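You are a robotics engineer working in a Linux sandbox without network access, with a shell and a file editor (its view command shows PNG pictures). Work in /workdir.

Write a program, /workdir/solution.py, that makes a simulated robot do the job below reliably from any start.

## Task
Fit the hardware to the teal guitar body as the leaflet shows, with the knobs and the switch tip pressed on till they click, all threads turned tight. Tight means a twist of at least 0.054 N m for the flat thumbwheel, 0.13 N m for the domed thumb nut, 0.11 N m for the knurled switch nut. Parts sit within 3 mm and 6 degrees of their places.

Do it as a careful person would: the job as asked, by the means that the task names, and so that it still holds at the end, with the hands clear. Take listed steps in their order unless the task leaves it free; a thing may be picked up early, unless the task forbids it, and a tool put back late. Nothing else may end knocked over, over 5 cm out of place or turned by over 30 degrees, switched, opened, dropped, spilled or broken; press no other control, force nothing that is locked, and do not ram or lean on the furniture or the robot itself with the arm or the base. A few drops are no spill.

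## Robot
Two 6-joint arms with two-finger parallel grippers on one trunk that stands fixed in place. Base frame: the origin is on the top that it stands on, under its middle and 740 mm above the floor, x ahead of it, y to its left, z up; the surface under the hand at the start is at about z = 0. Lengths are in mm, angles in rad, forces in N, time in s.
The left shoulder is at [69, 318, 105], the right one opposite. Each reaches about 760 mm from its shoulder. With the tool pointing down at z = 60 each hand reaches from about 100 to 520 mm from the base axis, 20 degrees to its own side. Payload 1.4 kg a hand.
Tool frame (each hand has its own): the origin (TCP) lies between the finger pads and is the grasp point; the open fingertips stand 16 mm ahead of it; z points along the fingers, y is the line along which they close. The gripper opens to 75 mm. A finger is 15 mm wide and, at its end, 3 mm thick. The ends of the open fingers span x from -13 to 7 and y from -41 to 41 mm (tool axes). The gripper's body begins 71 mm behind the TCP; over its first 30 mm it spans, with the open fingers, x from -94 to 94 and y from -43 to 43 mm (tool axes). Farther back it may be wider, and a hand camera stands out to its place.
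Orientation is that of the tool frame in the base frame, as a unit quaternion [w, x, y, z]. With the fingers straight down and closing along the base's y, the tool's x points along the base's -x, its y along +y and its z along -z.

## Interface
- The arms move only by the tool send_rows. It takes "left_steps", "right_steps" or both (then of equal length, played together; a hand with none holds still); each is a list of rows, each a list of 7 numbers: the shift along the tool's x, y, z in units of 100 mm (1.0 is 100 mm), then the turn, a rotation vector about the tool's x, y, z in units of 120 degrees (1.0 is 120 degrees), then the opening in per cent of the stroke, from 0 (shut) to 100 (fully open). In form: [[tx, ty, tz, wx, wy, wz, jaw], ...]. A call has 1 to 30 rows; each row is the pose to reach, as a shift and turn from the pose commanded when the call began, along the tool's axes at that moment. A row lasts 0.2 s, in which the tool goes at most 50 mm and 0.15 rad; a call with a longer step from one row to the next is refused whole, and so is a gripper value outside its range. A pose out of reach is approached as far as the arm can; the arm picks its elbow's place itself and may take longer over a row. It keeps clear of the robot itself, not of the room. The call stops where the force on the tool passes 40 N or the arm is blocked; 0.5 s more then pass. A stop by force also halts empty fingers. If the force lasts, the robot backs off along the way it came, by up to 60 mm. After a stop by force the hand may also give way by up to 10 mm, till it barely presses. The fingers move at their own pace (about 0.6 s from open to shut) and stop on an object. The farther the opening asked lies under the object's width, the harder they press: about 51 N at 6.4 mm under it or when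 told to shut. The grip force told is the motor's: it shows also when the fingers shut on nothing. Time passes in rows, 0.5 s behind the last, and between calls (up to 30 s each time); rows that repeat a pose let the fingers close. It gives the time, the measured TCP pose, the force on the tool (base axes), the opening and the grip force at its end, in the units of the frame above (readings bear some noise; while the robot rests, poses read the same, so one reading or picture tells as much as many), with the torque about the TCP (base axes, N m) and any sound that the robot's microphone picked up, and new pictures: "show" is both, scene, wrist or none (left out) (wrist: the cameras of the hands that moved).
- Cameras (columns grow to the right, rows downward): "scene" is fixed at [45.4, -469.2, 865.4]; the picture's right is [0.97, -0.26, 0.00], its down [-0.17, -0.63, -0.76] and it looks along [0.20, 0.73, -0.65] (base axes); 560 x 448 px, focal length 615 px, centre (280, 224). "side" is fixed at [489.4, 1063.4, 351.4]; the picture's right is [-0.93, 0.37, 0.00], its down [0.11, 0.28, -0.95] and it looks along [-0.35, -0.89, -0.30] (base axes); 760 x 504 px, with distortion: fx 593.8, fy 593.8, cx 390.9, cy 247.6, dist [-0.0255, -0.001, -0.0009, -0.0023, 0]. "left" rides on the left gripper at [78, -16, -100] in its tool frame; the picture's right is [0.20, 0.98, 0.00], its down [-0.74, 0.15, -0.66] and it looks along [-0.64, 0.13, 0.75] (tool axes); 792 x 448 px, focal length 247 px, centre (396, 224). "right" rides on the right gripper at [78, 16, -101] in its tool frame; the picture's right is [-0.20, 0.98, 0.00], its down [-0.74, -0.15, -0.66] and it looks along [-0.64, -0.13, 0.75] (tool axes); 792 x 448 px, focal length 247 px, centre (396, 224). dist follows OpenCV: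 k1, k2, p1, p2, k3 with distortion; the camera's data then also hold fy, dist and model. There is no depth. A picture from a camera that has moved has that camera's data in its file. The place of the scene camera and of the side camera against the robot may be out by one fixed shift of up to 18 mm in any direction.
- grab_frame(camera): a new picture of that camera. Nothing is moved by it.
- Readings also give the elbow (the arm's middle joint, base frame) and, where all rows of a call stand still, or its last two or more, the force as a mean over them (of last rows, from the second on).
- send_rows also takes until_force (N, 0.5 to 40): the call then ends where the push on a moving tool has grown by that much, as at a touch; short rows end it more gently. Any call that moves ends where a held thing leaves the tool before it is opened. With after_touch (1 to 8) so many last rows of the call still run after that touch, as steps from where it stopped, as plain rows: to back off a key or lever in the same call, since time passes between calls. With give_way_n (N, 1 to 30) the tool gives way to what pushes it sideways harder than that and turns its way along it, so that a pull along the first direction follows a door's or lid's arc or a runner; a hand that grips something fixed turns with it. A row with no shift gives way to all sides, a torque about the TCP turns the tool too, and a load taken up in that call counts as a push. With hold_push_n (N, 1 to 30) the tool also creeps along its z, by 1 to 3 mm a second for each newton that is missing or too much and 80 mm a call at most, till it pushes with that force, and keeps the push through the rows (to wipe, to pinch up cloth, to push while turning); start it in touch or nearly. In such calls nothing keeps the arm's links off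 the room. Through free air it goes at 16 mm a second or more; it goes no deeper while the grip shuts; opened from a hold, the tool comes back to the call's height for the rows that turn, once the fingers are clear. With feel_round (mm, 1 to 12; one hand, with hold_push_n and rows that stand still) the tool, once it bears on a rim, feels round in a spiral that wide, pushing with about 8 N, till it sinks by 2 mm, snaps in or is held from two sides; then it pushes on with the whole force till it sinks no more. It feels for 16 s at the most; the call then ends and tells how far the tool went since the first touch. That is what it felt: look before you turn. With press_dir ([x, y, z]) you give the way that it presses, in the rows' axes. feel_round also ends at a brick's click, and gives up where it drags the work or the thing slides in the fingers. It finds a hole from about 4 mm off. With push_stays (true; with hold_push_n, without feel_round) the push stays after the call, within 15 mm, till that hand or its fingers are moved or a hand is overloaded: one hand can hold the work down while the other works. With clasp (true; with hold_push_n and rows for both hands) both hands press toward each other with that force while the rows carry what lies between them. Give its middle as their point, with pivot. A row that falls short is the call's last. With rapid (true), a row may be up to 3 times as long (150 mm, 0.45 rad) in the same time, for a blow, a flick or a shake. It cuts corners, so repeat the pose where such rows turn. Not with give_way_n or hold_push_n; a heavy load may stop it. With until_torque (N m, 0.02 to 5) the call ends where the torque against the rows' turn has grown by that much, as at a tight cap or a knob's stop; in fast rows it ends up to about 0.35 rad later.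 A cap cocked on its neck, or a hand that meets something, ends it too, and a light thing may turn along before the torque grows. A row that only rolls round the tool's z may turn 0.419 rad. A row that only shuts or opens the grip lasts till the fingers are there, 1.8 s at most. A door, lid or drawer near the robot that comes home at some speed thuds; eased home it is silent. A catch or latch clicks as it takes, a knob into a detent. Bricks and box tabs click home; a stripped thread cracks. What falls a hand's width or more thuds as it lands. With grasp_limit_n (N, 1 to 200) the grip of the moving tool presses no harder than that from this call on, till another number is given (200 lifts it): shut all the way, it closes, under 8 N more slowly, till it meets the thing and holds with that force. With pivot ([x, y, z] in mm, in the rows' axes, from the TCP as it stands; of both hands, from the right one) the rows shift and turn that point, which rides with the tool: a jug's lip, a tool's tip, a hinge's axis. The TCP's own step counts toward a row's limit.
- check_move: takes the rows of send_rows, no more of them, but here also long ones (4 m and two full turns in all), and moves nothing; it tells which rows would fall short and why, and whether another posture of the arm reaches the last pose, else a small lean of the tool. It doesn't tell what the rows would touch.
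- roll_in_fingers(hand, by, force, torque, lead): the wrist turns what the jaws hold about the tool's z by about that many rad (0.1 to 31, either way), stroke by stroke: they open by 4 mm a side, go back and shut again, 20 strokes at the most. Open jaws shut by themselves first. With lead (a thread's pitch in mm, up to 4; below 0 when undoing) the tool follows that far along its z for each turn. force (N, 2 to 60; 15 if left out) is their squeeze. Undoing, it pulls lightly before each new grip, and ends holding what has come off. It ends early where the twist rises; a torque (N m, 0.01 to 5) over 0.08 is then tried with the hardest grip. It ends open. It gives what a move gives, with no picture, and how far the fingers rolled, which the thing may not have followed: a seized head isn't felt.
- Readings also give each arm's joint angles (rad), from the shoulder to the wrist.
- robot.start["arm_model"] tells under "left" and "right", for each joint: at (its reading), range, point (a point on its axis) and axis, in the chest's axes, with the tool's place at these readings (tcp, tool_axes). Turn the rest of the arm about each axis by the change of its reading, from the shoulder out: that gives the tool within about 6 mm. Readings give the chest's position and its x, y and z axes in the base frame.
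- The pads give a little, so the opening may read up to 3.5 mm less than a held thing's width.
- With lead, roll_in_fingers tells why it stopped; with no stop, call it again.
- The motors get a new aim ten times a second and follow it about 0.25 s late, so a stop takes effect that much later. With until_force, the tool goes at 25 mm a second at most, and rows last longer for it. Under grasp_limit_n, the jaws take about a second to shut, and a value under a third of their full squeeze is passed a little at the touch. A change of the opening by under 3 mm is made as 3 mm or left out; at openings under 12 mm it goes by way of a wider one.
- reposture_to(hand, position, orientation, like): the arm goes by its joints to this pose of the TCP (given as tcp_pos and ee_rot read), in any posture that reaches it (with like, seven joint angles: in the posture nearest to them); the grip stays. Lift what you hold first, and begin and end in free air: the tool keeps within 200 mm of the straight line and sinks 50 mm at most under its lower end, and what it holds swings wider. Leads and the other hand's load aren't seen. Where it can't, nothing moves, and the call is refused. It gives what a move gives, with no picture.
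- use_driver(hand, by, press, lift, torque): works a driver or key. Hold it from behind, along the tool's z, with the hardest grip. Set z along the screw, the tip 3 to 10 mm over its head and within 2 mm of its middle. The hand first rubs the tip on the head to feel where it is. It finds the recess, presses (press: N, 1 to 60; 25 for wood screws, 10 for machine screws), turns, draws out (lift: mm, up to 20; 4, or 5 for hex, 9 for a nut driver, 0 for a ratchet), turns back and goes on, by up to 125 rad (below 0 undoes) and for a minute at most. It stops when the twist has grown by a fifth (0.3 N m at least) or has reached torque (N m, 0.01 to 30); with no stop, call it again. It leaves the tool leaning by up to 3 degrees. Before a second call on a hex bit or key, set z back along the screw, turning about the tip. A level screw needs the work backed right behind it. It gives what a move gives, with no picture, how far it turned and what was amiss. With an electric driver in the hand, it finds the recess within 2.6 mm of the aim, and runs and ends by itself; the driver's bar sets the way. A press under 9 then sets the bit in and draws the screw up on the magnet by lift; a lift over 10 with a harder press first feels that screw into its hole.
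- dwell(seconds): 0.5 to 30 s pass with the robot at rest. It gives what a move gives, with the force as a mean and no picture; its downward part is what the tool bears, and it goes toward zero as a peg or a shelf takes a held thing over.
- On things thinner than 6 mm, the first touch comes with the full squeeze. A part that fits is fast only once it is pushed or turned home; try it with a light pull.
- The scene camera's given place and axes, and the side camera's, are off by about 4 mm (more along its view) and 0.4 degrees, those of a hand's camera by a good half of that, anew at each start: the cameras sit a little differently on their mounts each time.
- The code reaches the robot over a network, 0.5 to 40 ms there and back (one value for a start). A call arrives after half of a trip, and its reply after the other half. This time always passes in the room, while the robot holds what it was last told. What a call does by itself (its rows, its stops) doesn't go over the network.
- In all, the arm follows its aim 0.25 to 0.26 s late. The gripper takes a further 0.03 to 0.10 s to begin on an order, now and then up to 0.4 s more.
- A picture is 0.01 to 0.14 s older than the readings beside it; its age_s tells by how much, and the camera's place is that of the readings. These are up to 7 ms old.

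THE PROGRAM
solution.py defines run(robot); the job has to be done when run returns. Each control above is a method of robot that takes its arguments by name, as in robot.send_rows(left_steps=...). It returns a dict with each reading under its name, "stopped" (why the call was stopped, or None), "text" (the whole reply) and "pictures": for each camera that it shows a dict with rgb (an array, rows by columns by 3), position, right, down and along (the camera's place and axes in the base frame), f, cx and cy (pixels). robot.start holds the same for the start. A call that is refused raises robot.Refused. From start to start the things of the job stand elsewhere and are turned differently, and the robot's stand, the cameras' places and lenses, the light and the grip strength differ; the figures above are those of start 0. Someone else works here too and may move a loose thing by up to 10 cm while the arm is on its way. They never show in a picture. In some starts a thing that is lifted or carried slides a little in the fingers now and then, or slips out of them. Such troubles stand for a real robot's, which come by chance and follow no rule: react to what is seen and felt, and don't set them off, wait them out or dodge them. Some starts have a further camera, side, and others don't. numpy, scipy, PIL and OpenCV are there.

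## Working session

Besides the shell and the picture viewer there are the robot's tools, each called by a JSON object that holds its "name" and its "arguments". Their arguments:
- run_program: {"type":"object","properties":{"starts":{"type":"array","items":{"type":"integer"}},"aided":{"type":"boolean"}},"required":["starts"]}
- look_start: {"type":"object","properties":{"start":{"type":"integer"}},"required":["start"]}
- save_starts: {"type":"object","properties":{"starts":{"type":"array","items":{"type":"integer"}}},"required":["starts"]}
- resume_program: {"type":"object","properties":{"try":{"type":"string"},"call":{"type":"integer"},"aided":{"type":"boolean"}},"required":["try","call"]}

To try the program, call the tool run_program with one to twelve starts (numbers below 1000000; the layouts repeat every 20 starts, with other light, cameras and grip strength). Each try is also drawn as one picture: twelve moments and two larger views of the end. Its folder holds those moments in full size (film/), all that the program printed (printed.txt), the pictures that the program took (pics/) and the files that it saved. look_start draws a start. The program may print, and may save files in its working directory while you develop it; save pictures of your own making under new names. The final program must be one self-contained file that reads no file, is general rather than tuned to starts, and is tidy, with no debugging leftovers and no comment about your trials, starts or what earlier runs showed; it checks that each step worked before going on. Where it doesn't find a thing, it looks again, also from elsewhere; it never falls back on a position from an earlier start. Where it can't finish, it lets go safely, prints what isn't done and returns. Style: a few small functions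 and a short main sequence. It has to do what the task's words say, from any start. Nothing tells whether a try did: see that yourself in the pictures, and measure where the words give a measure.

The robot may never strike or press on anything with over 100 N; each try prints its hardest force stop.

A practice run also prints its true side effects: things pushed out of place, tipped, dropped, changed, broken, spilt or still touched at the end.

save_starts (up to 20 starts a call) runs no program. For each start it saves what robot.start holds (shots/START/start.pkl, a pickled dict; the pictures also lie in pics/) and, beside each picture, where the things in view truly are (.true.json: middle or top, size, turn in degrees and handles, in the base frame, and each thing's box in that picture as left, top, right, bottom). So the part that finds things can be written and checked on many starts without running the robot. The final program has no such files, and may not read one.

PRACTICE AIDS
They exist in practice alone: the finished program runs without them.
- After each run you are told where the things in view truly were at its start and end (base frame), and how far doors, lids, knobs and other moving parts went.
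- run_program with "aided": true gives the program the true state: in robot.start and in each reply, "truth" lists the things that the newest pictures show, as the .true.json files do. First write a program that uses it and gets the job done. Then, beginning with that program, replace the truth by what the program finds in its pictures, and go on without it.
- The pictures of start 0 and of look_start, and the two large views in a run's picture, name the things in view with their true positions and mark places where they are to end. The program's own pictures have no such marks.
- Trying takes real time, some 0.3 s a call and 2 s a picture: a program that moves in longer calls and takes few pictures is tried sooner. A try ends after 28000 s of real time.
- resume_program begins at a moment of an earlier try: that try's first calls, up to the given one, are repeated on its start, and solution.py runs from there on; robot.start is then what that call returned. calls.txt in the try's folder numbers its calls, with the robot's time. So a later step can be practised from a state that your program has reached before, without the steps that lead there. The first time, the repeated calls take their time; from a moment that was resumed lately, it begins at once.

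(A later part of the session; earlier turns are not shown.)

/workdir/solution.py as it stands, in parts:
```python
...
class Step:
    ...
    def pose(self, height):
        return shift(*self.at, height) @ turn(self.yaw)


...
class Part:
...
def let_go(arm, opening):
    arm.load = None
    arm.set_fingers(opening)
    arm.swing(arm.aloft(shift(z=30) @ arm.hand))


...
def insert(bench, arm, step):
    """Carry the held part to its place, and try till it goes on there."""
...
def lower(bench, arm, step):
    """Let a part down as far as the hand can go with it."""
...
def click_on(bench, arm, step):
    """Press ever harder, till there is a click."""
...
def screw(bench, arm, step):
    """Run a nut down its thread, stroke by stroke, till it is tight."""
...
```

```bash
cd /workdir && cat src/80* src/90* dev/dbg.py dev/e_mech.py dev/build.py dev/res.sh dev/lq.sh; cat dev/e_res.py
```

```text
# ------------------------------------------------------------------ fitting parts to the body

FIRST_TURN = 120
SCREW_LEAN = 12.0   # brings the wrist over the fingertips, so that the arm stays still while the hand turns


def see_body(bench, arm, covered=()):
    """Bring the body's pose up to date by a look at its features, of which parts may cover some."""
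    view = arm.look()
    hidden = view.hidden.copy()
    if arm.load:
        view.hide([arm.load.kind.volume()], inv(arm.mount) @ arm.load.pose)
    screens = [apply(part.pose, part.kind.volume()) for part in [*bench.fitted, *covered]]
    shape = CAVITIES + PEGS + [part.shape[0] for part in bench.fitted if part.kind.round]
    guess = shift(*bench.body[:2, 3], BODY_HEIGHT) @ turn(bearing(bench.body[:3, 0]))
    fit = view.fit(shape, inv(view.camera) @ guess, spread(3, 3, 2, 0.5, 1), (6, 4, 3, 2, 2), screens, True)
    log('    body', show(view.camera @ fit.pose), 'edges %d sup %.2f' % (fit.edges, fit.support))
    if fit.support < 0.4:
        guess = spot_body(view)[1]
        fit = view.fit(shape, inv(view.camera) @ guess, spread(9, 9, 2, 0.5, 4), (12, 9, 6, 4, 3, 2, 2), screens, True)
        log('    BODY', show(view.camera @ fit.pose), 'edges %d sup %.2f' % (fit.edges, fit.support))
    if fit.support < 0.4:
        raise Trouble('the body is not seen clearly')
    bench.body, view.hidden = view.camera @ fit.pose, hidden
    return view


def placing(bench, arm, step, held):
    """How easily an arm puts a part in its place, and the turn of the part about the vertical that suits it best."""
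    yaws = np.arange(0, 360, 12 if step.kind.round else 180)
    ease = np.full(len(yaws), -1.0)
    for k, yaw in enumerate(yaws):
        hand = bench.body @ step.pose(step.entry + 5) @ turn(yaw) @ inv(held)
        out = hand[:2, 3] - arm.foot
        joints = arm.joints_for(hand) if hand[:2, 0] @ out > -0.5 * norm(out) and norm(out) < 560 else None
        if joints is not None:
            ease[k] = min((joints - arm.limits[:, 0]).min(), (arm.limits[:, 1] - joints).min())
    if step.starts_on_top:
        ease = np.min([np.roll(ease, k) for k in range(FIRST_TURN // 12 + 1)], axis=0)
    return ease.max(), yaws[ease.argmax()]


def choose_arm(bench, step):
    """The arm for a step, and how far its hand has to be tipped back to reach."""
    for lean, arm in itertools.product((0, SCREW_LEAN, 20), bench.arms):
        if placing(bench, arm, step, inv(shift(z=step.kind.grip) @ leant(lean)))[0] > 0.06:
            return arm, lean
    raise Trouble(f'the place of the {step.kind.name} is out of reach')


def load_on_body(bench, arm, step):
    """Where the held part is, from its place on the body's top."""
    return (inv(bench.body @ step.pose(0)) @ arm.hand @ arm.load.pose)[:3, 3]


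def catches(bench, arm, step):
    """Start a held nut on its thread, and try it with a light pull."""
    axis = shift(*(arm.hand @ arm.load.pose)[:3, 3])
    arm.move(*[axis @ turn(-angle) @ inv(axis) @ arm.hand for angle in range(0, FIRST_TURN + 1, 8)][1:], **arm.bearing_down(3))
    see_body(bench, arm)
    before = load_on_body(bench, arm, step)
    arm.move(shift(z=14) @ arm.hand, step=3.6)
    see_body(bench, arm)
    log('    pull', before, load_on_body(bench, arm, step))
    return load_on_body(bench, arm, step)[2] - before[2] < 2.2


def likeliest_offset(misses):
    """Where a part most likely goes on, from where it is seen to belong, after it has missed at some places."""
    grid = np.array(list(itertools.product(span(4), repeat=2)))
    belief = (1 + norm(grid, axis=1) ** 2) ** -2
    for miss in misses:
        belief *= 1 - 0.9 * np.exp(-(norm(grid - miss, axis=1) / 1.1) ** 4)
    return grid[(np.exp(-norm(grid[:, None] - grid, axis=2) ** 2 / 1.6) @ belief).argmax()]


def insert(bench, arm, step):
    """Carry the held part to its place, and try till it goes on there."""
    ease, yaw = placing(bench, arm, step, arm.load.pose)
    log('    ease', ease, yaw)
    misses = []

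    def aim():
        return bench.body @ step.pose(step.entry + 3) @ shift(*likeliest_offset(misses)) @ turn(yaw) @ inv(arm.load.pose)

    arm.go_over(aim())
    see_body(bench, arm)
    while len(misses) < 7:
        arm.steer(aim, lambda: see_body(bench, arm))
        arm.clicked = False
        arm.press(4, 4)
        see_body(bench, arm)
        *offset, height = load_on_body(bench, arm, step)
        log('    AT', likeliest_offset(misses), load_on_body(bench, arm, step), 'in hand', apply(inv(arm.hand) @ bench.body, [*step.at, height]) - arm.load.pose[:3, 3])
        if height < step.entry + 1.3 and catches(bench, arm, step) if step.starts_on_top else height < step.entry - 1:
            return
        misses.append(offset)
    raise Trouble(f'the {step.kind.name} does not go on')


def lower(bench, arm, step):
    """Let a part down as far as the hand can go with it."""
    for _ in range(4):
        before = load_on_body(bench, arm, step)[2]
        if before < max(step.seat, -step.kind.grip) + 2 or arm.clicked:
            return
        arm.press(5, int(np.clip((before - step.seat) / 2, 3, 10)))
        log('    at', load_on_body(bench, arm, step))
        if before - load_on_body(bench, arm, step)[2] < 1:
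            return


def click_on(bench, arm, step):
    """Press ever harder, till there is a click."""
    for force in (9, 15, 22, 29, 35):
        if not arm.clicked:
            arm.press(force, 6)
            log('    at', arm.load and load_on_body(bench, arm, step), arm.force)
    arm.press(2, 3)


def press_home(bench, arm, step):
    """Press on the top of a part that stands on its place, with the fingertips."""
    kind = step.kind
    arm.opening = {RING: 40, WASHER: 20}.get(kind, 0)
    under = shift(z=-kind.size[2])
    yaw = placing(bench, arm, step, under @ leant(-SCREW_LEAN))[1]
    arm.go_over(bench.body @ step.pose(0) @ turn(yaw))
    see_body(bench, arm)
    arm.steer(lambda: bench.body @ step.pose(step.entry + 3) @ turn(yaw) @ inv(under) @ leant(SCREW_LEAN), lambda: see_body(bench, arm))
    arm.clicked = False
    arm.press(8, 9)
    if step.clicks:
        click_on(bench, arm, step)
    let_go(arm, arm.opening)


def stroke_of(bench, arm, step):
    """The longest clockwise series of hand poses round a nut that an arm can go through."""
    centre = apply(bench.body, [*step.at, step.seat + 2.5])
    poses = [shift(*centre) @ turn(bearing(centre[:2] - arm.foot) + roll) @ leant(SCREW_LEAN) for roll in span(112, 16)[::-1]]
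    runs = itertools.groupby(poses, key=lambda pose: arm.joints_for(pose, 0.025) is not None)
    return max((list(run) for reachable, run in runs if reachable), key=len, default=[])


def screw(bench, arm, step):
    """Run a nut down its thread, stroke by stroke, till it is tight."""
    nut, turned = Part(step.kind, step.pose(step.seat + 2)), 0
    arm.load = None
    while turned < 10 * 360:
        stroke = stroke_of(bench, arm, step)
        here = np.argmin([norm(untwist(inv(pose) @ arm.hand)[3:]) for pose in stroke])
        arm.set_fingers(step.kind.size[1] + 11)
        arm.move(*stroke[here::-1], rapid=True)
        see_body(bench, arm, [nut])
        stroke = stroke_of(bench, arm, step)
        for _ in range(3):
            off = (inv(stroke[0]) @ arm.hand)[:3, 3]
            log('    off', off)
            if (abs(off) > [2.5, 3, 1.3]).any():
                arm.move(stroke[0], step=1.5)
            else: break
        arm.set_fingers(0)
        if abs(arm.gap + 1.5 - step.kind.size[1]) > 3.5:
            raise Trouble(f'the {step.kind.name} came off')
        before = arm.joints[5]
        arm.move(*stroke[1:], rapid=True, until_torque=1.6 * step.torque + 0.05)
        last = np.degrees(abs(arm.joints[5] - before))
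        turned += last
        log('    turned', last, turned, arm.reply[arm.side + '_wrist_torque'], show(inv(bench.body @ step.pose(0)) @ arm.hand))
        if arm.reply['stopped'] and last < 30:
            return
    raise Trouble(f'the {step.kind.name} does not get tight')


def seen_height(bench, view, step):
    """The height at which a view shows a part on its place, and how well it matches."""
    kind, found = step.kind, []
    play = 0.3 if kind.round else 0.7
    for height in np.arange(step.seat, step.entry + 3, 2.5):
        shape = [np.maximum(solid, [-999, -999, -height]) for solid in kind.shape]
        guess = inv(view.camera) @ bench.body @ step.pose(height)
        pose = view.fit(shape, guess, spread(play, play, 1.5, 1, 0.01 if kind.round else 1), (3, 2, 2)).pose
        found.append((view.agreement(shape, pose).mean(), (inv(bench.body) @ view.camera @ pose)[2, 3]))
    log('    sits', np.array(found).T)
    return max(found)[::-1]


# ------------------------------------------------------------------ the job

def put_on(bench, arm, step):
    """Put the held part on its place and make it fast there."""
    insert(bench, arm, step)
    if not step.starts_on_top:
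        lower(bench, arm, step)
    bench.fitted.append(Part(step.kind, step.pose(step.seat)))
    if step.clicks:
        click_on(bench, arm, step)
    if step.torque:
        screw(bench, arm, step)
    let_go(arm, step.kind.size[1] + 9)


def fit_part(bench, step):
    """Do one step of the leaflet, or what is left of it, and check it."""
    arm, lean = choose_arm(bench, step)
    log('    arm', arm.side, lean)
    if len(bench.fitted) == LEAFLET.index(step):
        if not arm.load:
            fetch(bench, arm, step.kind, lean)
            checkpoint(bench, step)
        put_on(bench, arm, step)
    elif step.torque:
        stroke = stroke_of(bench, arm, step)
        arm.opening = step.kind.size[1] + 11
        arm.go_over(stroke[0])
        see_body(bench, arm)
        arm.move(shift(z=20) @ stroke_of(bench, arm, step)[0])
        screw(bench, arm, step)
        let_go(arm, arm.opening)
    else:
        press_home(bench, arm, step)
    height, match = seen_height(bench, see_body(bench, arm), step)
    if match < 0.5:
        bench.fitted.pop()
        raise Trouble(f'the {step.kind.name} is not on its place')
    if height > step.seat + 2.6 or step.clicks and not arm.clicked:
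        raise Trouble(f'the {step.kind.name} is not home')


def free_hands(bench):
    """Stand on the bench what a hand still holds, and open the fingers."""
    for arm in bench.arms:
        if arm.load and arm.gap > 3 and len(bench.fitted) < 99:
            hand_over(bench, arm, arm)
        elif arm.load:
            kind = arm.load.kind
            let_go(arm, STROKE)
            bench.note(parts_in(arm.look(), [kind]))
        elif arm.opening == 0:
            let_go(arm, min(arm.gap + 9, STROKE))


def do_step(bench, step):
    for attempt in range(6):
        try:
            free_hands(bench)
            return fit_part(bench, step)
        except Trouble as trouble:
            log('TROUBLE', trouble)
            last = trouble
    raise last
# ---- debug harness
import pickle, time, traceback, os, glob
np.set_printoptions(precision=2, suppress=True, linewidth=200)
_log = open('log.txt', 'w', buffering=1)
_n = [0]
def log(*a): print(*a, file=_log)
_view_init = View.__init__
def _vi(self, picture, arm):
    _view_init(self, picture, arm); _n[0] += 1; self.n = _n[0]
    cv2.imwrite(f'v{self.n:03d}.png', picture['rgb'][:, :, ::-1], [cv2.IMWRITE_PNG_COMPRESSION, 1])
    pickle.dump(dict(side=arm.side, joints=arm.joints, gap=arm.gap, hand=arm.hand, mount=arm.mount.copy(), truth=_truth[0], call=_calls[0], load=arm.load and (arm.load.kind.name, arm.load.pose.copy()), opening=arm.opening), open(f'v{self.n:03d}.pkl', 'wb'))
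    log(f'  [view {self.n}]')
View.__init__ = _vi
_calls = [0]; _truth = [None]; _cpu = [time.process_time()]
class Spy:
    def __init__(s, robot): s._r = robot; s.start = robot.start; s.Refused = robot.Refused
    def __getattr__(s, name):
        f = getattr(s._r, name)
        def call(**k):
            cpu = time.process_time() - _cpu[0]; r = f(**k); _calls[0] += 1; _cpu[0] = time.process_time(); _truth[0] = r.get('truth')
            if cpu > 0.7: log('  cpu %.1f' % cpu)
            if name not in ('grab_frame', 'check_move'):
                side = k.get('hand') or ('left' if 'left_steps' in k else 'right' if 'right_steps' in k else 'left')
                opts = {a: b for a, b in k.items() if not a.endswith('_steps') and a not in ('press_dir', 'hand')}
                known = ('time_s', 'left_', 'right_', 'chest', 'left joints', 'right joints', 'truth')
                extra = ' | '.join(l for l in r['text'].split('\n') if l and not l.startswith(known) and not l.startswith('stops so far'))
                log(f"  #{_calls[0]} t={r['time_s']} {name.replace('send_rows', 'rows')} {side[0]} n={len(k.get(side + '_steps', []))} {opts or ''} z={r[side + '_tcp_pos'][2]} Fz={r[side + '_contact_force'][2]} gap={r[side + '_finger_gap']} {extra.replace('; the commanded pose is now the measured one', '')}")
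            return r
        return call
def show(T): return untwist(T) * [1, 1, 1, 57.296, 57.296, 57.296]
def checkpoint(bench, step):
    P = lambda parts: [(p.kind.name, p.pose, p.score) for p in parts]
    arms = [{k: v for k, v in a.__dict__.items() if k not in ('robot', 'partner', 'reply')} | {'load': a.load and P([a.load])} for a in bench.arms]
    pickle.dump(dict(body=bench.body, loose=P(bench.loose), fitted=P(bench.fitted), extra=(LEAFLET.index(step),), arms=arms), open(f'ck{_calls[0]:04d}.pkl', 'wb'))
    log('CHECKPOINT', _calls[0], LEAFLET.index(step), step.kind.name, 'held' if any(a.load for a in bench.arms) else '')
def restore(robot, name, call):
    d = glob.glob(f'/workdir/runs/{name}*')[0]; s = pickle.load(open(f'{d}/ck{call:04d}.pkl', 'rb')); KN = {k.name: k for k in KINDS}
    for f in ('start.pkl', 'cal.pkl'): open(f, 'wb').write(open(f'{d}/{f}', 'rb').read())
    P = lambda parts: [Part(KN[n], p, sc) for n, p, sc in parts]
    arms = []
    for state in s['arms']:
        a = Arm.__new__(Arm); a.__dict__.update(dict(table=0.0, load=None, clicked=False) | state); a.robot, a.reply = robot, robot.start; arms.append(a)
        a.load = a.load and P(a.load)[0]
    arms[0].partner, arms[1].partner = arms[::-1]; _calls[0] = call
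    return Bench(arms, s['body'], P(s['loose']), P(s['fitted'])), s['extra'][0]
def setup(robot):
    pickle.dump({k: v for k, v in robot.start.items() if k != 'pictures'} | {'pictures': {s: robot.start['pictures'][s] for s in ('left', 'right')}}, open('start.pkl', 'wb'))
    arms = [Arm(robot, s) for s in ('left', 'right')]
    arms[0].partner, arms[1].partner = arms[::-1]
    body = study_body(arms[::-1], find_body(arms)); log('body', show(body))
    pickle.dump((body, [(a.errors, a.mount) for a in arms], _n[0]), open('cal.pkl', 'wb'))
    bench = Bench(arms, body); survey(bench, KINDS)
    for p in bench.loose: log(p.kind.name, show(p.pose), p.score)
    return bench
def run(robot):
    robot = Spy(robot)
    bench = setup(robot)
    for step in LEAFLET:
        checkpoint(bench, step)
        try:
            do_step(bench, step)
        except Exception:
            log(traceback.format_exc())
            print('failed', LEAFLET.index(step), step.kind.name)
            if any(arm.load for arm in bench.arms): return
            bench.fitted[LEAFLET.index(step):] = [Part(step.kind, step.pose(step.seat))]
    for arm in bench.arms: arm.rise()
import glob,sys,os
root=os.path.dirname(os.path.dirname(os.path.abspath(__file__)))
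src=''.join(open(f).read() for f in sorted(glob.glob(root+'/src/[0-9]*.py')))
open(root+'/dev/sol.py','w').write(src)
extra=''.join('\n\n'+open(f).read() for f in sys.argv[1:])
open(root+'/solution.py','w').write(src+extra)
# usage: res.sh RUN CALL UPTO [file]
cd /workdir/dev; echo "RUN, CALL, UPTO = '$1', $2, $3" > /tmp/par.py; python3 build.py dbg.py /tmp/par.py ${4:-e_res.py}
# compact log: only notes, presses, sounds and stops
sed -E 's/ +/ /g; s/^ \[view ([0-9]+)\]/v\1/' /workdir/runs/$1*/log.txt | awk '/^v[0-9]+$/{v=$0; next} /rows [lr] n=[0-9]+ (\{.rapid.: True\} )?z=.*gap=[0-9.]+ $/{next} {print v $0; v=""}' | sed -E "s/\{'hold_push_n': ([0-9]+)\}/push\1/; s/\{'rapid': True, 'until_torque': [0-9.]+\}/twist/; s/the commanded pose.*//; s/\(the readings.*//" | cut -c1-${2:-170}
def run(robot):
    robot = Spy(robot)
    bench, k = restore(robot, RUN, CALL)
    try:
        if any(arm.load for arm in bench.arms):
            try: fit_part(bench, LEAFLET[k])
            except Trouble as trouble: log('TROUBLE', trouble); do_step(bench, LEAFLET[k])
            k += 1
        for step in LEAFLET[k:UPTO]:
            checkpoint(bench, step)
            do_step(bench, step)
    except Exception: log(traceback.format_exc())
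```

```bash
cd /workdir && python3 - <<'E'
import re
p='src/90_main.py'; s=open(p).read()
s=s.replace('''    insert(bench, arm, step)
    if not step.starts_on_top:
        lower(bench, arm, step)
    bench.fitted.append(Part(step.kind, step.pose(step.seat)))
    if step.clicks:
        click_on(bench, arm, step)
    if step.torque:
        screw(bench, arm, step)
    let_go(arm, step.kind.size[1] + 9)
''','''    insert(bench, arm, step)
    bench.fitted.append(Part(step.kind, step.pose(step.seat)))
    try:
        if not step.starts_on_top:
            lower(bench, arm, step)
        if step.clicks:
            click_on(bench, arm, step)
        if step.torque:
            screw(bench, arm, step)
    finally:
        let_go(arm, step.kind.size[1] + 9)
''')
s=s.replace(' and len(bench.fitted) < 99','')
open(p,'w').write(s)
E
cd dev && python3 build.py dbg.py e_mech.py && python3 -c "import ast;ast.parse(open('/workdir/solution.py').read())"
```

```text
(no output)
```

{"name": "run_program", "arguments": {"starts": [43,47]}}

```text
start 43: the program ran to its end; ended at 1377 s after 1312 calls; force stops 0; side effects: none; picture: runs/025_start43/film.png
truly, at the start (base frame, mm): open black pickup middle [142.0, 220.0, 13.0], turned -34.0 degrees; cream pickup ring middle [322.0, 298.0, 4.0], turned -11.0 degrees; covered gold pickup middle [234.0, 330.0, 13.0], turned 13.0 degrees; cream pickup ring middle [439.0, 328.0, 4.0], turned 15.0 degrees; saddle bridge middle [433.0, 458.0, 7.0], turned -9.0 degrees; tailpiece middle [511.0, 465.0, 7.0], turned -11.0 degrees; jack plate middle [367.0, 492.0, 9.0], turned -95.0 degrees; cream switch washer middle [322.0, 395.0, 2.0], turned -92.0 degrees; flat thumbwheel middle [266.0, 466.0, 3.0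], turned -73.0 degrees; domed thumb nut middle [160.0, 531.0, 7.0], turned -57.0 degrees; flat thumbwheel middle [122.0, 448.0, 3.0], turned -66.0 degrees; domed thumb nut middle [141.0, 359.0, 7.0], turned -73.0 degrees; black knob middle [386.0, 549.0, 8.0], turned -85.0 degrees; black knob middle [322.0, 507.0, 8.0], turned -89.0 degrees; orange knob middle [153.0, 307.0, 8.0], turned -80.0 degrees; orange knob middle [167.0, 416.0, 8.0], turned -72.0 degrees
truly, at the end (base frame, mm): open black pickup middle [345.0, -10.0, 42.0], turned 90.0 degrees; cream pickup ring middle [345.0, -10.0, 47.0], turned -90.0 degrees; covered gold pickup middle [344.0, 65.0, 42.0], turned 90.0 degrees; cream pickup ring middle [344.0, 65.0, 47.0], turned 91.0 degrees; saddle bridge middle [344.0, 112.0, 58.0], turned -90.0 degrees; tailpiece middle [345.0, 153.0, 50.0], turned -90.0 degrees; jack plate middle [267.0, 33.0, 40.0], turned 90.0 degrees; cream switch washer middle [417.0, -24.0, 45.0], turned 66.0 degrees; flat thumbwheel middle [382.0, 112.0, 48.0], turned -24.0 degrees; domed thumb nut middle [386.0, 154.0, 63.0], turned 168.0 degrees; flat thumbwheel middle [308.0, 112.0, 48.0], turned 85.0 degrees; domed thumb nut middle [304.0, 154.0, 64.0], turned 121.0 degrees; black knob middle [263.0, 188.0, 52.0], turned -98.0 degrees; black knob middle [229.0, 150.0, 52.0], turned -121.0 degrees; orange knob middle [153.0, 307.0, 8.0], turned -80.0 degrees; orange knob middle [235.0, 92.0, 52.0], turned -74.0 degrees
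failed 12 domed nut
failed 15 orange knob

start 47: the program ran to its end; ended at 2931 s after 3306 calls; force stops 0; side effects: hw nut0 on the floor; hw tail on the floor; hw knob3 on the floor; hw knob1 is still touched; picture: runs/025_start47/film.png
truly, at the start (base frame, mm): open black pickup middle [119.0, 60.0, 13.0], turned -32.0 degrees; cream pickup ring middle [383.0, 137.0, 4.0], turned 7.0 degrees; covered gold pickup middle [255.0, 149.0, 13.0], turned -24.0 degrees; cream pickup ring middle [462.0, 114.0, 4.0], turned 2.0 degrees; saddle bridge middle [482.0, 302.0, 7.0], turned -30.0 degrees; tailpiece middle [569.0, 272.0, 7.0], turned 11.0 degrees; jack plate middle [390.0, 272.0, 9.0], turned -87.0 degrees; cream switch washer middle [328.0, 217.0, 2.0], turned -90.0 degrees; flat thumbwheel middle [253.0, 331.0, 3.0], turned -107.0 degrees; domed thumb nut middle [168.0, 255.0, 7.0], turned -61.0 degrees; flat thumbwheel middle [202.0, 299.0, 3.0], turned -114.0 degrees; domed thumb nut middle [325.0, 159.0, 7.0], turned -80.0 degrees; black knob middle [248.0, 282.0, 8.0], turned -88.0 degrees; black knob middle [313.0, 270.0, 8.0], turned -74.0 degrees; orange knob middle [84.0, 152.0, 8.0], turned -88.0 degrees; orange knob middle [218.0, 227.0, 8.0], turned -96.0 degrees
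truly, at the end (base frame, mm): open black pickup middle [337.0, -216.0, 42.0], turned -88.0 degrees; cream pickup ring middle [335.0, -140.0, 47.0], turned -88.0 degrees; covered gold pickup middle [335.0, -139.0, 42.0], turned -88.0 degrees; cream pickup ring middle [337.0, -216.0, 47.0], turned -88.0 degrees; saddle bridge middle [333.0, -92.0, 58.0], turned 92.0 degrees; tailpiece middle [164.0, 421.0, -733.0], turned 72.0 degrees; jack plate middle [258.0, -174.0, 40.0], turned -88.0 degrees; cream switch washer middle [409.0, -226.0, 45.0], turned -140.0 degrees; flat thumbwheel middle [369.0, -92.0, 48.0], turned 161.0 degrees; domed thumb nut middle [114.0, 477.0, -731.0], turned 95.0 degrees; flat thumbwheel middle [295.0, -95.0, 48.0], turned 65.0 degrees; domed thumb nut middle [289.0, -53.0, 64.0], turned -88.0 degrees; black knob middle [215.0, -60.0, 52.0], turned 129.0 degrees; black knob middle [248.0, -18.0, 66.0], turned -102.0 degrees; orange knob middle [84.0, 152.0, 8.0], turned -88.0 degrees; orange knob middle [178.0, 451.0, -732.0], turned -90.0 degrees
failed 9 tailpiece
failed 12 domed nut
failed 13 domed nut
failed 14 orange knob
failed 15 orange knob
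failed 17 black knob
```

View /workdir/runs/025_start43/film.png

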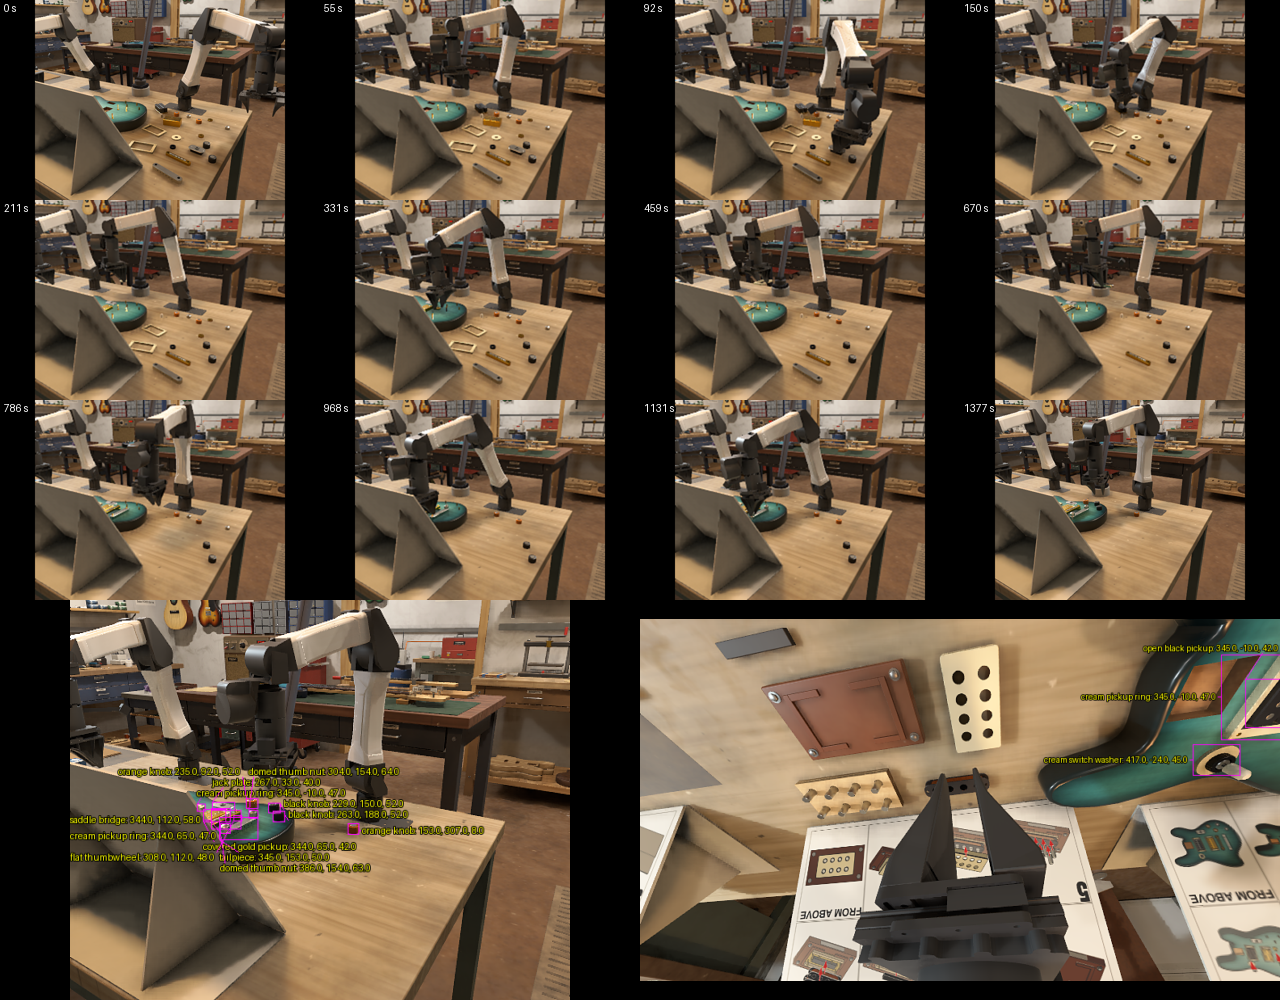

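```bash
cd /workdir; bash dev/lq.sh 025_start43 > /tmp/a.txt; bash dev/lq.sh 025_start47 > /tmp/b.txt; grep -nE "TROUBLE|CHECKPOINT|Error|AT |pull" /tmp/a.txt | cut -c1-130 | grep -v held
```

```text
34:CHECKPOINT 53 0 jack plate 
52: AT [0. 0.] [ 0.95 0.34 -8.54] in hand [0.96 0.31 0. ]
56:CHECKPOINT 82 1 gold pickup 
73: AT [0. 0.] [ 0.39 0.51 -7.58] in hand [-0.38 -0.51 0. ]
81:CHECKPOINT 114 2 black pickup 
111: AT [0. 0.] [-0.13 0.57 -5.78] in hand [ 0.13 -0.57 0. ]
117:CHECKPOINT 172 3 washer 
140: AT [0. 0.] [1.08 0.08 5.55] in hand [0.83 0.7 0.01]
146:CHECKPOINT 222 4 thumbwheel 
164: AT [0. 0.] [-0.65 -0.09 16.68] in hand [-0.5 0.42 -0. ]
198:CHECKPOINT 287 5 thumbwheel 
213: AT [0. 0.] [-0.66 -0.41 17.53] in hand [ 0.48 -0.61 -0. ]
248:CHECKPOINT 350 6 ring 
263: AT [0. 0.] [-0.82 -0.23 4.2 ] in hand [0.82 0.23 0.01]
269:CHECKPOINT 378 7 ring 
291: AT [0. 0.] [0.08 0.4 4.74] in hand [-0.08 -0.4 0. ]
297:CHECKPOINT 427 8 switch nut 
320: AT [0. 0.] [-0.51 0.28 9.3 ] in hand [-0.32 -0.48 0.06]
324: pull [ 0.32 -0.16 9.01] [ 0.19 -0.13 9.15]
379:CHECKPOINT 542 9 tailpiece 
400: AT [0. 0.] [-0.59 0.2 12.2 ] in hand [ 0.58 -0.2 0. ]
406:CHECKPOINT 591 10 bridge 
421: AT [0. 0.] [-0. 0.63 14.38] in hand [ 0.01 -0.63 0. ]
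427:CHECKPOINT 619 11 switch tip 
452: AT [0. 0.] [ 0.51 1.13 26.89] in hand [-0.26 1.22 0.02]
458: AT [0. 0.] [-0.08 -0.27 21.9 ] in hand [ 0.09 -0.27 0. ]
469:CHECKPOINT 682 12 domed nut 
512: AT [0. 0.] [-1.78 0.94 22.42] in hand [ 1.77 -0.94 0. ]
516: pull [ 0.11 -0.29 19.49] [-0.62 -0.48 20.74]
556:TROUBLE the body is not seen clearly
561:TROUBLE the body is not seen clearly
565:TROUBLE the body is not seen clearly
569:TROUBLE the body is not seen clearly
573:TROUBLE the body is not seen clearly
577:TROUBLE the body is not seen clearly
593:CHECKPOINT 815 13 domed nut 
608: AT [0. 0.] [ 1.02 -0.48 21.41] in hand [-1.02 0.48 0.01]
612: pull [-3.12 0.46 21.74] [ 0.17 -0.72 26.9 ]
618: AT [-0.5 0. ] [-0.58 0.32 21.36] in hand [ 0.58 -0.32 0. ]
622: pull [-0.77 3.24 22.31] [ 0.88 1.47 27.76]
628: AT [0. 0.] [-3.48 0.1 20.68] in hand [ 3.48 -0.15 -0.01]
632: pull [-0.76 1.07 22.05] [-2.35 1.61 30.11]
638: AT [0. 0.] [-0.31 -0.11 19.06] in hand [0.31 0.11 0. ]
642: pull [-1.35 -1.9 18.64] [-1.5 -2.14 20.42]
650:TROUBLE the body is not seen clearly
668:TROUBLE the body is not seen clearly
695:TROUBLE the body is not seen clearly
699:TROUBLE the body is not seen clearly
713:CHECKPOINT 968 14 orange knob 
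751:TROUBLE the fingers do not get round the orange knob
768: AT [0. 0.] [ 0.13 -1.83 12.5 ] in hand [1.52 1.03 0. ]
774: AT [0. 0.] [0.05 0.86 3.46] in hand [-0.77 -0.39 0. ]
787:CHECKPOINT 1046 15 orange knob 
818:TROUBLE a pose is out of reach
837:TROUBLE a pose is out of reach
856:TROUBLE a pose is out of reach
875:TROUBLE a pose is out of reach
894:TROUBLE a pose is out of reach
913:TROUBLE a pose is out of reach
937:CHECKPOINT 1167 16 black knob 
952: AT [0. 0.] [-0.84 -1.45 11.75] in hand [1.13 1.24 0.01]
958: AT [0. 0.] [-0.21 -0.71 11.31] in hand [0.36 0.65 0. ]
964: AT [0. 0.5] [-1.53 -0.97 11.57] in hand [1.7 0.63 0.01]
970: AT [0. 0.5] [-0.53 -0.82 11.43] in hand [0.69 0.69 0.01]
976: AT [0. 0.5] [-0.57 -0.14 11.48] in hand [ 0.59 0.02 -0. ]
982: AT [0.5 0.5] [0.11 0.54 4.53] in hand [-0.22 -0.51 -0.01]
993:CHECKPOINT 1242 17 black knob 
1008: AT [0. 0.] [-1.07 -0.21 11.91] in hand [ 1.07 -0.25 -0.01]
1014: AT [0.5 0. ] [ 1.09 -1.63 12.09] in hand [-0.33 1.93 -0. ]
1020: AT [0.5 0. ] [ 0.11 -0.15 12.04] in hand [-0.04 0.19 0. ]
1026: AT [0.5 0.5] [-1.01 1.33 11.58] in hand [ 0.39 -1.62 -0.01]
1032: AT [0.5 0.5] [0.64 0.62 4.67] in hand [-0.84 -0.31 0.01]
```

```bash
cd /workdir && grep -nE "TROUBLE|CHECKPOINT|Error|AT |pull" /tmp/b.txt | cut -c1-110 | grep -v held | sed 's/ in hand.*//' | awk '{k=$0; sub(/^[0-9]+:/,"",k); if(k==last){n++}else{if(n)print "   x" n+1; n=0; print}; last=k}'
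```

```text
36:CHECKPOINT 55 0 jack plate 
64: AT [0. 0.] [-0.56 0.56 0.49]
70: AT [ 0.5 -0.5] [ 0.5 -0.42 0.29]
76: AT [-0.5 -0.5] [-0.25 -1.51 0.81]
82: AT [0.5 0.5] [1.08 0.17 0.33]
88: AT [-1. 0.] [-1.06 -0.18 -9.31]
92:CHECKPOINT 147 1 gold pickup 
119: AT [0. 0.] [ 0.33 -0.64 -7.55]
125:CHECKPOINT 203 2 black pickup 
142: AT [0. 0.] [-1.68 -0.27 -2.68]
148:CHECKPOINT 235 3 washer 
170: AT [0. 0.] [ 0.7 -0.59 11.29]
176: AT [-0.5 0. ] [-0.12 0.7 11.16]
182: AT [-0.5 -0.5] [-0.25 -0.16 11.09]
188: AT [-1. -0.5] [-1.04 -0.93 11.13]
194: AT [1. 1.] [ 0.7 2.03 11.45]
200: AT [1. 0.5] [ 1.55 0.09 11.38]
206: AT [-1.5 0.5] [-0.99 -0.09 11.26]
207:TROUBLE the washer does not go on
223: AT [0. 0.] [ 0.76 0.33 12.12]
229: AT [-0.5 0. ] [ 0.82 -0.64 12.29]
235: AT [-0.5 0. ] [ 0.76 -0.28 12.28]
241: AT [-0.5 0. ] [-0.87 1.16 12.49]
247: AT [-0.5 -0.5] [-0.3 -1.1 12.5]
253: AT [-1. 0.] [-0.26 -0.5 12.68]
259: AT [-1.5 0. ] [-0.7 -0.03 12.47]
260:TROUBLE the washer does not go on
276: AT [0. 0.] [ 0.29 -1.93 26.05]
282: AT [0. 0.] [ 0.83 0.2 11.54]
288: AT [-0.5 0. ] [-1.37 -0.06 11.08]
294: AT [0. 0.] [ 0.2 0.22 11.22]
300: AT [-0.5 -0.5] [-0.45 0.05 11.32]
306: AT [0. 1.5] [-0.04 3.13 5.59]
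312:CHECKPOINT 502 4 thumbwheel 
330: AT [0. 0.] [-0.79 -0.65 13.02]
375:CHECKPOINT 581 5 thumbwheel 
398: AT [0. 0.] [-0.28 -0.09 15.54]
435:CHECKPOINT 667 6 ring 
457: AT [0. 0.] [ 0.73 -0.15 4.56]
463:CHECKPOINT 717 7 ring 
485: AT [0. 0.] [-1.2 -1.33 5.05]
491:CHECKPOINT 767 8 switch nut 
514: AT [0. 0.] [ 0.44 0.56 11.81]
518: pull [ 0.38 0.14 10.34] [ 0.38 0.05 10.24]
574:CHECKPOINT 883 9 tailpiece 
580:TROUBLE a pose is out of reach
585:v225TROUBLE the tailpiece is no longer where it was
587:v226TROUBLE the tailpiece is no longer where it was
601:v239TROUBLE the tailpiece is no longer where it was
603:v240TROUBLE the tailpiece is no longer where it was
617:v253TROUBLE the tailpiece is no longer where it was
642:CHECKPOINT 975 10 bridge 
665: AT [0. 0.] [-0.54 0.93 16.05]
671:CHECKPOINT 1025 11 switch tip 
686: AT [0. 0.] [ 0.65 -0.82 23.7 ]
699:CHECKPOINT 1057 12 domed nut 
722: AT [0. 0.] [ 0.46 0.7 20.39]
726: pull [ 0.61 -0.79 19.77] [-0.58 -1.38 21.03]
778:TROUBLE the domed nut is not home
792:TROUBLE the body is not seen clearly
   x5
857:CHECKPOINT 1248 13 domed nut 
878:v317TROUBLE the domed nut is no longer where it was
927:v365TROUBLE the domed nut was not found
977:v413TROUBLE the domed nut was not found
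1027:v461TROUBLE the domed nut was not found
1077:v509TROUBLE the domed nut was not found
1127:v557TROUBLE the domed nut was not found
1145:CHECKPOINT 1764 14 orange knob 
1157:TROUBLE the body is not seen clearly
   x2
1213:v566TROUBLE the orange knob is no longer where it was
1332:TROUBLE the orange knob is out of reach
   x3
1610:CHECKPOINT 2252 15 orange knob 
1741:TROUBLE the orange knob is out of reach
   x6
2412:CHECKPOINT 3092 16 black knob 
2429: AT [0. 0.] [-1.39 -0.98 13.4 ]
2435: AT [0. 0.] [ 0.54 0.28 13.27]
2441: AT [-0.5 0. ] [-1.17 0.47 6.16]
2456:CHECKPOINT 3142 17 black knob 
2469:TROUBLE the body is not seen clearly
```

```bash
cd /workdir && sed -n '469,560p' /tmp/a.txt | cut -c1-150
```

```text
CHECKPOINT 682 12 domed nut 
 arm left 0
 check left hand would fall short: row 2, 3 (row 2: the arm would meet the robot's body; short by 57.0 mm and 0.0 rad
 check left hand would fall short: row 2, 3 (row 2: the arm would meet the robot's body; short by 51.0 mm and 0.0 rad
 check left hand would fall short: row 2, 3 (row 2: the arm would meet the robot's body; short by 21.0 mm and 0.0 rad
 check left hand would fall short: row 2, 3 (row 2: the arm would meet the robot's body; short by 31.0 mm and 0.0 rad
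 cpu 1.1
 check left hand would fall short: row 2, 3 (row 2: the arm would meet the robot's body; short by 57.0 mm and 0.0 rad
 check left hand would fall short: row 2, 3 (row 2: the arm would meet the robot's body; short by 51.0 mm and 0.0 rad
 check left hand would fall short: row 2, 3 (row 2: the arm would meet the robot's body; short by 21.0 mm and 0.0 rad
 check left hand would fall short: row 2, 3 (row 2: the arm would meet the robot's body; short by 31.0 mm and 0.0 rad
 check left hand would fall short: row 3 (row 3: the arm would meet the robot's body; short by 6.0 mm and 0.0 rad; no
 check left hand would fall short: row 3 (row 3: the arm would meet the robot's body; short by 31.0 mm and 0.0 rad; n
 #697 t=789.6 rows l n=3 z=67.5 Fz=1.4 gap=31.9 left hand out of reach, approached as far as the arm can: row 3 (row 3: the arm would meet the robot's
v168 spot [156.79 354.46 1.39 0. 0. -0.03] score 0.85 moved [ 1.75 -0.27] 0
 #699 t=790.5 rows l n=4 z=64.2 Fz=0.2 gap=31.9 left hand out of reach, approached as far as the arm can: row 1 (row 1: the arm would meet the robot's
 #700 t=791.2 rows l n=7 z=64.1 Fz=1.0 gap=31.9 left hand out of reach, approached as far as the arm can: row 1 (row 1: the arm would meet the robot's
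 #701 t=792.0 rows l n=5 push3 z=62.9 Fz=0.3 gap=31.9 left hand out of reach, approached as far as the arm can: row 1 (row 1: the arm would meet the r
 #702 t=793.5 rows l n=5 push3 z=56.5 Fz=1.1 gap=31.9 left hand out of reach, approached as far as the arm can: row 5 (row 5: the arm would meet the r
v169 part [156.81 354.79 1.18 -0. 0. 61.98] like 0.85
 landed False [-0.98 2.12]
 #704 t=794.3 rows l n=3 z=51.4 Fz=1.6 gap=31.9 left hand out of reach, approached as far as the arm can: row 1 (row 1: the arm would meet the robot's
 #706 t=797.5 rows l n=5 push3 z=16.9 Fz=5.7 gap=31.9 
v170 part [157.27 354.31 2.06 0. 0. 61.98] like 0.80
 landed True [ 1.08 -1.12]
v171 held [-1.09 0. -0.05] [-0.36 0.04 -0.05 0.07 0.38 0. ] like 0.87 sup 0.99
 check left hand would fall short: row 1, 2, 3 (row 1: the arm would meet the robot's body; short by 217.0 mm and 1.3
 check left hand would fall short: row 1, 2, 3 (row 1: the arm would meet the robot's body; short by 219.0 mm and 0.8
 check left hand would fall short: row 1, 2, 3 (row 1: the arm would meet the robot's body; short by 219.0 mm and 0.2
 #719 t=805.4 rows l n=6 push3 z=18.6 Fz=0.8 gap=16.7 
v172 spot [150.53 481.02 2.02 0. 0. 0.01] score 0.80 moved [ 1.36 -0.89] 0
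 #729 t=814.5 rows l n=5 push3 z=18.8 Fz=3.5 gap=31.9 
v173 part [149.94 480.85 2.89 0. 0. 90. ] like 0.78
 landed True [ 0.02 -0.42]
v174 held [-0.02 0. -0.01] [-0.18 -0.05 -0.01 -0.04 -0.01 0. ] like 0.84 sup 0.84
CHECKPOINT 733 12 domed nut held
 ease 0.2941202666433096 0
v175 body [347.99 50.49 43.94 -0.75 0.83 -2.66] edges 143 sup 0.48
v176 body [348.85 51.35 44.76 0.26 0.22 -2.13] edges 155 sup 0.50
v177 body [348.65 50.97 44.81 0.31 0.22 -2.18] edges 152 sup 0.51
 off [ 0.24 0.58 0.39 0.04 -0.14 0.15]
 #744 t=828.0 rows l n=4 push4 z=81.2 Fz=3.2 gap=16.7 
v178 body [348.56 49.19 42.82 0.03 0.22 -2.57] edges 144 sup 0.51
 AT [0. 0.] [-1.78 0.94 22.42] in hand [ 1.77 -0.94 0. ]
 #746 t=831.8 rows l n=15 push3 z=77.4 Fz=1.9 gap=16.3 
v179 body [350.5 50.39 43.77 0.28 0.04 -2.55] edges 67 sup 0.68
v180 body [349.12 50.62 43.09 0.35 -0.16 -2.91] edges 56 sup 0.57
 pull [ 0.11 -0.29 19.49] [-0.62 -0.48 20.74]
v181 body [350.4 50.19 45.13 -0.2 -0.01 -2.23] edges 66 sup 0.45
 off [ 1.01 1.54 -0.09]
 #754 t=842.3 rows l n=14 twist z=73.4 Fz=1.0 gap=16.7 
 turned 222.82328652637713 222.82328652637713 [-0.01, 0.02, 0.04] [ -0.57 0.37 15.43 -15.67 -4.83 -140.87]
v182 body [350.24 50.67 44.28 -0.13 0.16 -2.19] edges 69 sup 0.48
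 off [ 0.91 -1.4 1.88]
 off [0.07 0.03 0.02]
 #760 t=852.3 rows l n=14 twist z=73.1 Fz=-0.2 gap=16.3 
 turned 222.70869496735097 445.5319814937281 [0.07, 0.24, 0.09] [ -1.26 -0.87 15.71 -15.48 -5.35 -141.06]
v183 body [350.04 50.83 44.1 -0.11 0.15 -2.28] edges 70 sup 0.46
 off [ 1.73 -1.04 0.57]
 #765 t=861.3 rows l n=14 twist z=74.2 Fz=0.5 gap=16.7 
 turned 222.5941034083248 668.1260849020529 [0.0, 0.13, 0.09] [ -1.04 -1.04 16.61 -15.43 -5.37 -140.59]
v184 body [350.93 50.83 44.43 -0.1 0.05 -2.19] edges 72 sup 0.47
 off [ 2.97 -1.92 -1.44]
 off [-0.47 -0.83 0.04]
 #771 t=871.4 rows l n=14 twist z=73.2 Fz=-0.6 gap=16.7 
 turned 222.9951738649164 891.1212587669693 [-0.05, 0.11, 0.08] [ -1.1 -0.79 15.65 -15.22 -5.43 -140.83]
v185 body [350. 50.95 43.92 -0.08 0.22 -2.22] edges 76 sup 0.50
 off [ 2.33 -1.88 0.99]
 #776 t=880.7 rows l n=14 twist z=74.3 Fz=-0.5 gap=16.7 
 turned 221.79196249514166 1112.913221262111 [-0.07, -0.02, 0.04] [ -0.9 -1.3 17.51 -15.44 -5.81 -140.53]
v186 body [350.03 49.51 44.38 -0.11 0.17 -2.35] edges 73 sup 0.48
 off [ 1.18 -1.73 -1.04]
 #781 t=889.6 rows l n=14 twist z=72.4 Fz=-0.1 gap=16.3 
 turned 222.42221606978558 1335.3354373318966 [0.16, 0.19, 0.08] [ -1.41 0.11 15.11 -15.04 -5.03 -140.98]
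v187 body [351.8 50.77 42.74 -0.29 -0.45 -1.63] edges 63 sup 0.43
 off [ 1.22 -1.5 3.87]
 off [-0.21 -0.88 1.55]
 off [-0.87 -0.99 0.95]
 #788 t=902.2 rows l n=14 twist z=72.0 Fz=0.3 gap=16.7 
 turned 222.99517386491638 1558.330611196813 [0.03, 0.13, 0.11] [ 0.89 0.81 17.28 -14.84 -4.49 -141.62]
v188 body [352.99 51.3 42.68 -0.14 -0.39 -1.36] edges 58 sup 0.43
 off [-3.72 0.24 -0.05]
 off [-2.2 -0.26 0.17]
 #794 t=914.2 rows l n=14 twist z=71.6 Fz=0.6 gap=16.7 
 turned 221.79196249514166 1780.1225736919546 [0.04, 0.02, 0.06] [ 1.34 2.33 16.52 -13.75 -4.22 -141.37]
v189 body [353.13 51.2 42.71 -0.22 -0.23 -1.38] edges 53 sup 0.38
 BODY [418.07 227.72 44.26 0.04 0.04 43.16] edges 10 sup 0.04
TROUBLE the body is not seen clearly
 arm left 0
v190 body [352.19 50.74 43.37 -0.36 0.09 -1.53] edges 46 sup 0.40
v191 body [353.09 51.2 42.68 -0.35 -0.13 -1.34] edges 59 sup 0.40
 BODY [415.99 227.41 43.83 0.06 0.03 42.84] edges 9 sup 0.04
```

```bash
cd /workdir && sed -n '574,590p' /tmp/b.txt | cut -c1-200; grep -n "CHECKPOINT 883" runs/025_start47/log.txt; awk '/CHECKPOINT 883/{f=1} f{print; n++} n>28{exit}' runs/025_start47/log.txt | cut -c1-200; sed -n '15,36p' /tmp/b.txt
```

```text
CHECKPOINT 883 9 tailpiece 
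 arm right 0
v223 spot [572.15 272.72 -1.19 0.13 -0.12 100.28] score 0.95 moved [ 6.16 -2.12] 0.7745037847214462
 #892 t=979.2 rows l n=5 push3 z=16.6 Fz=3.2 gap=32.4 
v224 part [571.94 271.84 0.46 0. -0. 100.25] like 0.84
 landed True [-0.52 0. ]
TROUBLE a pose is out of reach
 #900 t=988.1 rows l n=6 push3 z=16.8 Fz=0.2 gap=17.2 
 #901 t=989.0 rows l n=1 z=16.1 Fz=-1.1 gap=27.3 heard: thud
 #902 t=989.9 rows l n=1 z=45.5 Fz=-1.0 gap=27.3 heard: thud
 arm right 0
v225TROUBLE the tailpiece is no longer where it was
 arm right 0
v226TROUBLE the tailpiece is no longer where it was
 arm right 0
v227 cpu 1.9
v228 cpu 1.6
1319:CHECKPOINT 883 9 tailpiece 
CHECKPOINT 883 9 tailpiece 
    arm right 0
  #885 t=967.6 rows r n=1  z=124.2 Fz=-2.9 gap=28.5 
  #886 t=971.1 rows r n=15  z=124.5 Fz=1.9 gap=28.5 
  #887 t=974.0 rows l n=11  z=126.0 Fz=2.6 gap=32.4 
  #888 t=975.2 rows l n=3  z=51.7 Fz=1.0 gap=32.4 
  [view 223]
    spot [572.15 272.72  -1.19   0.13  -0.12 100.28] score 0.95 moved [ 6.16 -2.12] 0.7745037847214462
  #890 t=976.5 rows l n=3  z=33.1 Fz=0.8 gap=32.4 
  #891 t=977.6 rows l n=3  z=16.6 Fz=2.4 gap=32.4 
  #892 t=979.2 rows l n=5 {'hold_push_n': 3} z=16.6 Fz=3.2 gap=32.4 
  [view 224]
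    part [571.94 271.84   0.46   0.    -0.   100.25] like 0.84
    landed True [-0.52  0.  ]
  #894 t=980.2 rows l n=1  z=16.1 Fz=2.4 gap=17.2 
TROUBLE a pose is out of reach
  #897 t=981.8 rows l n=3  z=111.8 Fz=-4.8 gap=17.2 
  #898 t=985.0 rows l n=13  z=124.4 Fz=0.8 gap=17.2 
  #899 t=986.4 rows l n=4  z=27.8 Fz=-0.6 gap=17.2 
  #900 t=988.1 rows l n=6 {'hold_push_n': 3} z=16.8 Fz=0.2 gap=17.2 
  #901 t=989.0 rows l n=1  z=16.1 Fz=-1.1 gap=27.3 heard: thud
  #902 t=989.9 rows l n=1  z=45.5 Fz=-1.0 gap=27.3 heard: thud
    arm right 0
  #904 t=991.2 rows l n=2  z=124.3 Fz=-1.8 gap=32.4 
  #905 t=992.1 rows l n=1  z=128.5 Fz=-2.7 gap=32.4 
  #906 t=993.2 rows l n=3  z=54.6 Fz=2.6 gap=32.4 
  [view 225]
TROUBLE the tailpiece is no longer where it was
    arm right 0
v26switch nut [386.12 219.99 0.12 0. 0. -33.09] 0.9752006898302479
thumbwheel [203.51 301.86 -0.16 0. 0. 42.32] 0.9618149619615249
thumbwheel [254.36 334.74 -0.26 0. 0. -78.2 ] 0.968348973714191
black knob [314.71 272.32 -0.3 0. 0. 42.3 ] 0.9506647058746682
black knob [245.73 284.65 -0.42 0. 0. 11.75] 0.9611086243755695
washer [328.82 219.17 -0.38 0. 0. 42.32] 0.9570740175942813
bridge [483.33 302.02 -1.21 0. 0. 59.35] 0.9703507391423941
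jack plate [391.96 275.28 -0.68 0. 0. 93.55] 0.9607049436139167
orange knob [220.26 229.38 -0.32 0. 0. 42.23] 0.9632913913319697
ring [386.63 139.19 -1.4 0. 0. 96.41] 0.953364728809295
ring [465.56 115.92 -1.48 0. 0. 91.55] 0.9389826187311519
orange knob [ 86.7 155.75 -0.17 0. 0. -92.76] 0.9525918865433937
gold pickup [257.99 152.03 -0.47 0. 0. 65.93] 0.92196571932484
domed nut [330.36 160.84 0.26 0. 0. -93.06] 0.8779083052647969
tailpiece [565.99 274.85 -0.1 0. 0. 99.51] 0.882710078955405
black pickup [122.56 63.57 -0.62 0. 0. 57.65] 0.8647550143869159
domed nut [168.36 258.33 0.13 0. 0. -78. ] 0.8498983765129497
switch tip [189.17 102.36 -0.1 0. 0. -92.98] 0.7855511583374694
tailpiece [382.5 592.08 0.52 0. 0. 178.88] 0.704472377559499
switch nut [107.3 20.66 -0.25 0. 0. -78.77] 0.6539005429362726
switch nut [ 88.72 32.1 -0.36 0. 0. -78.74] 0.6513419479891203
CHECKPOINT 55 0 jack plate 
```

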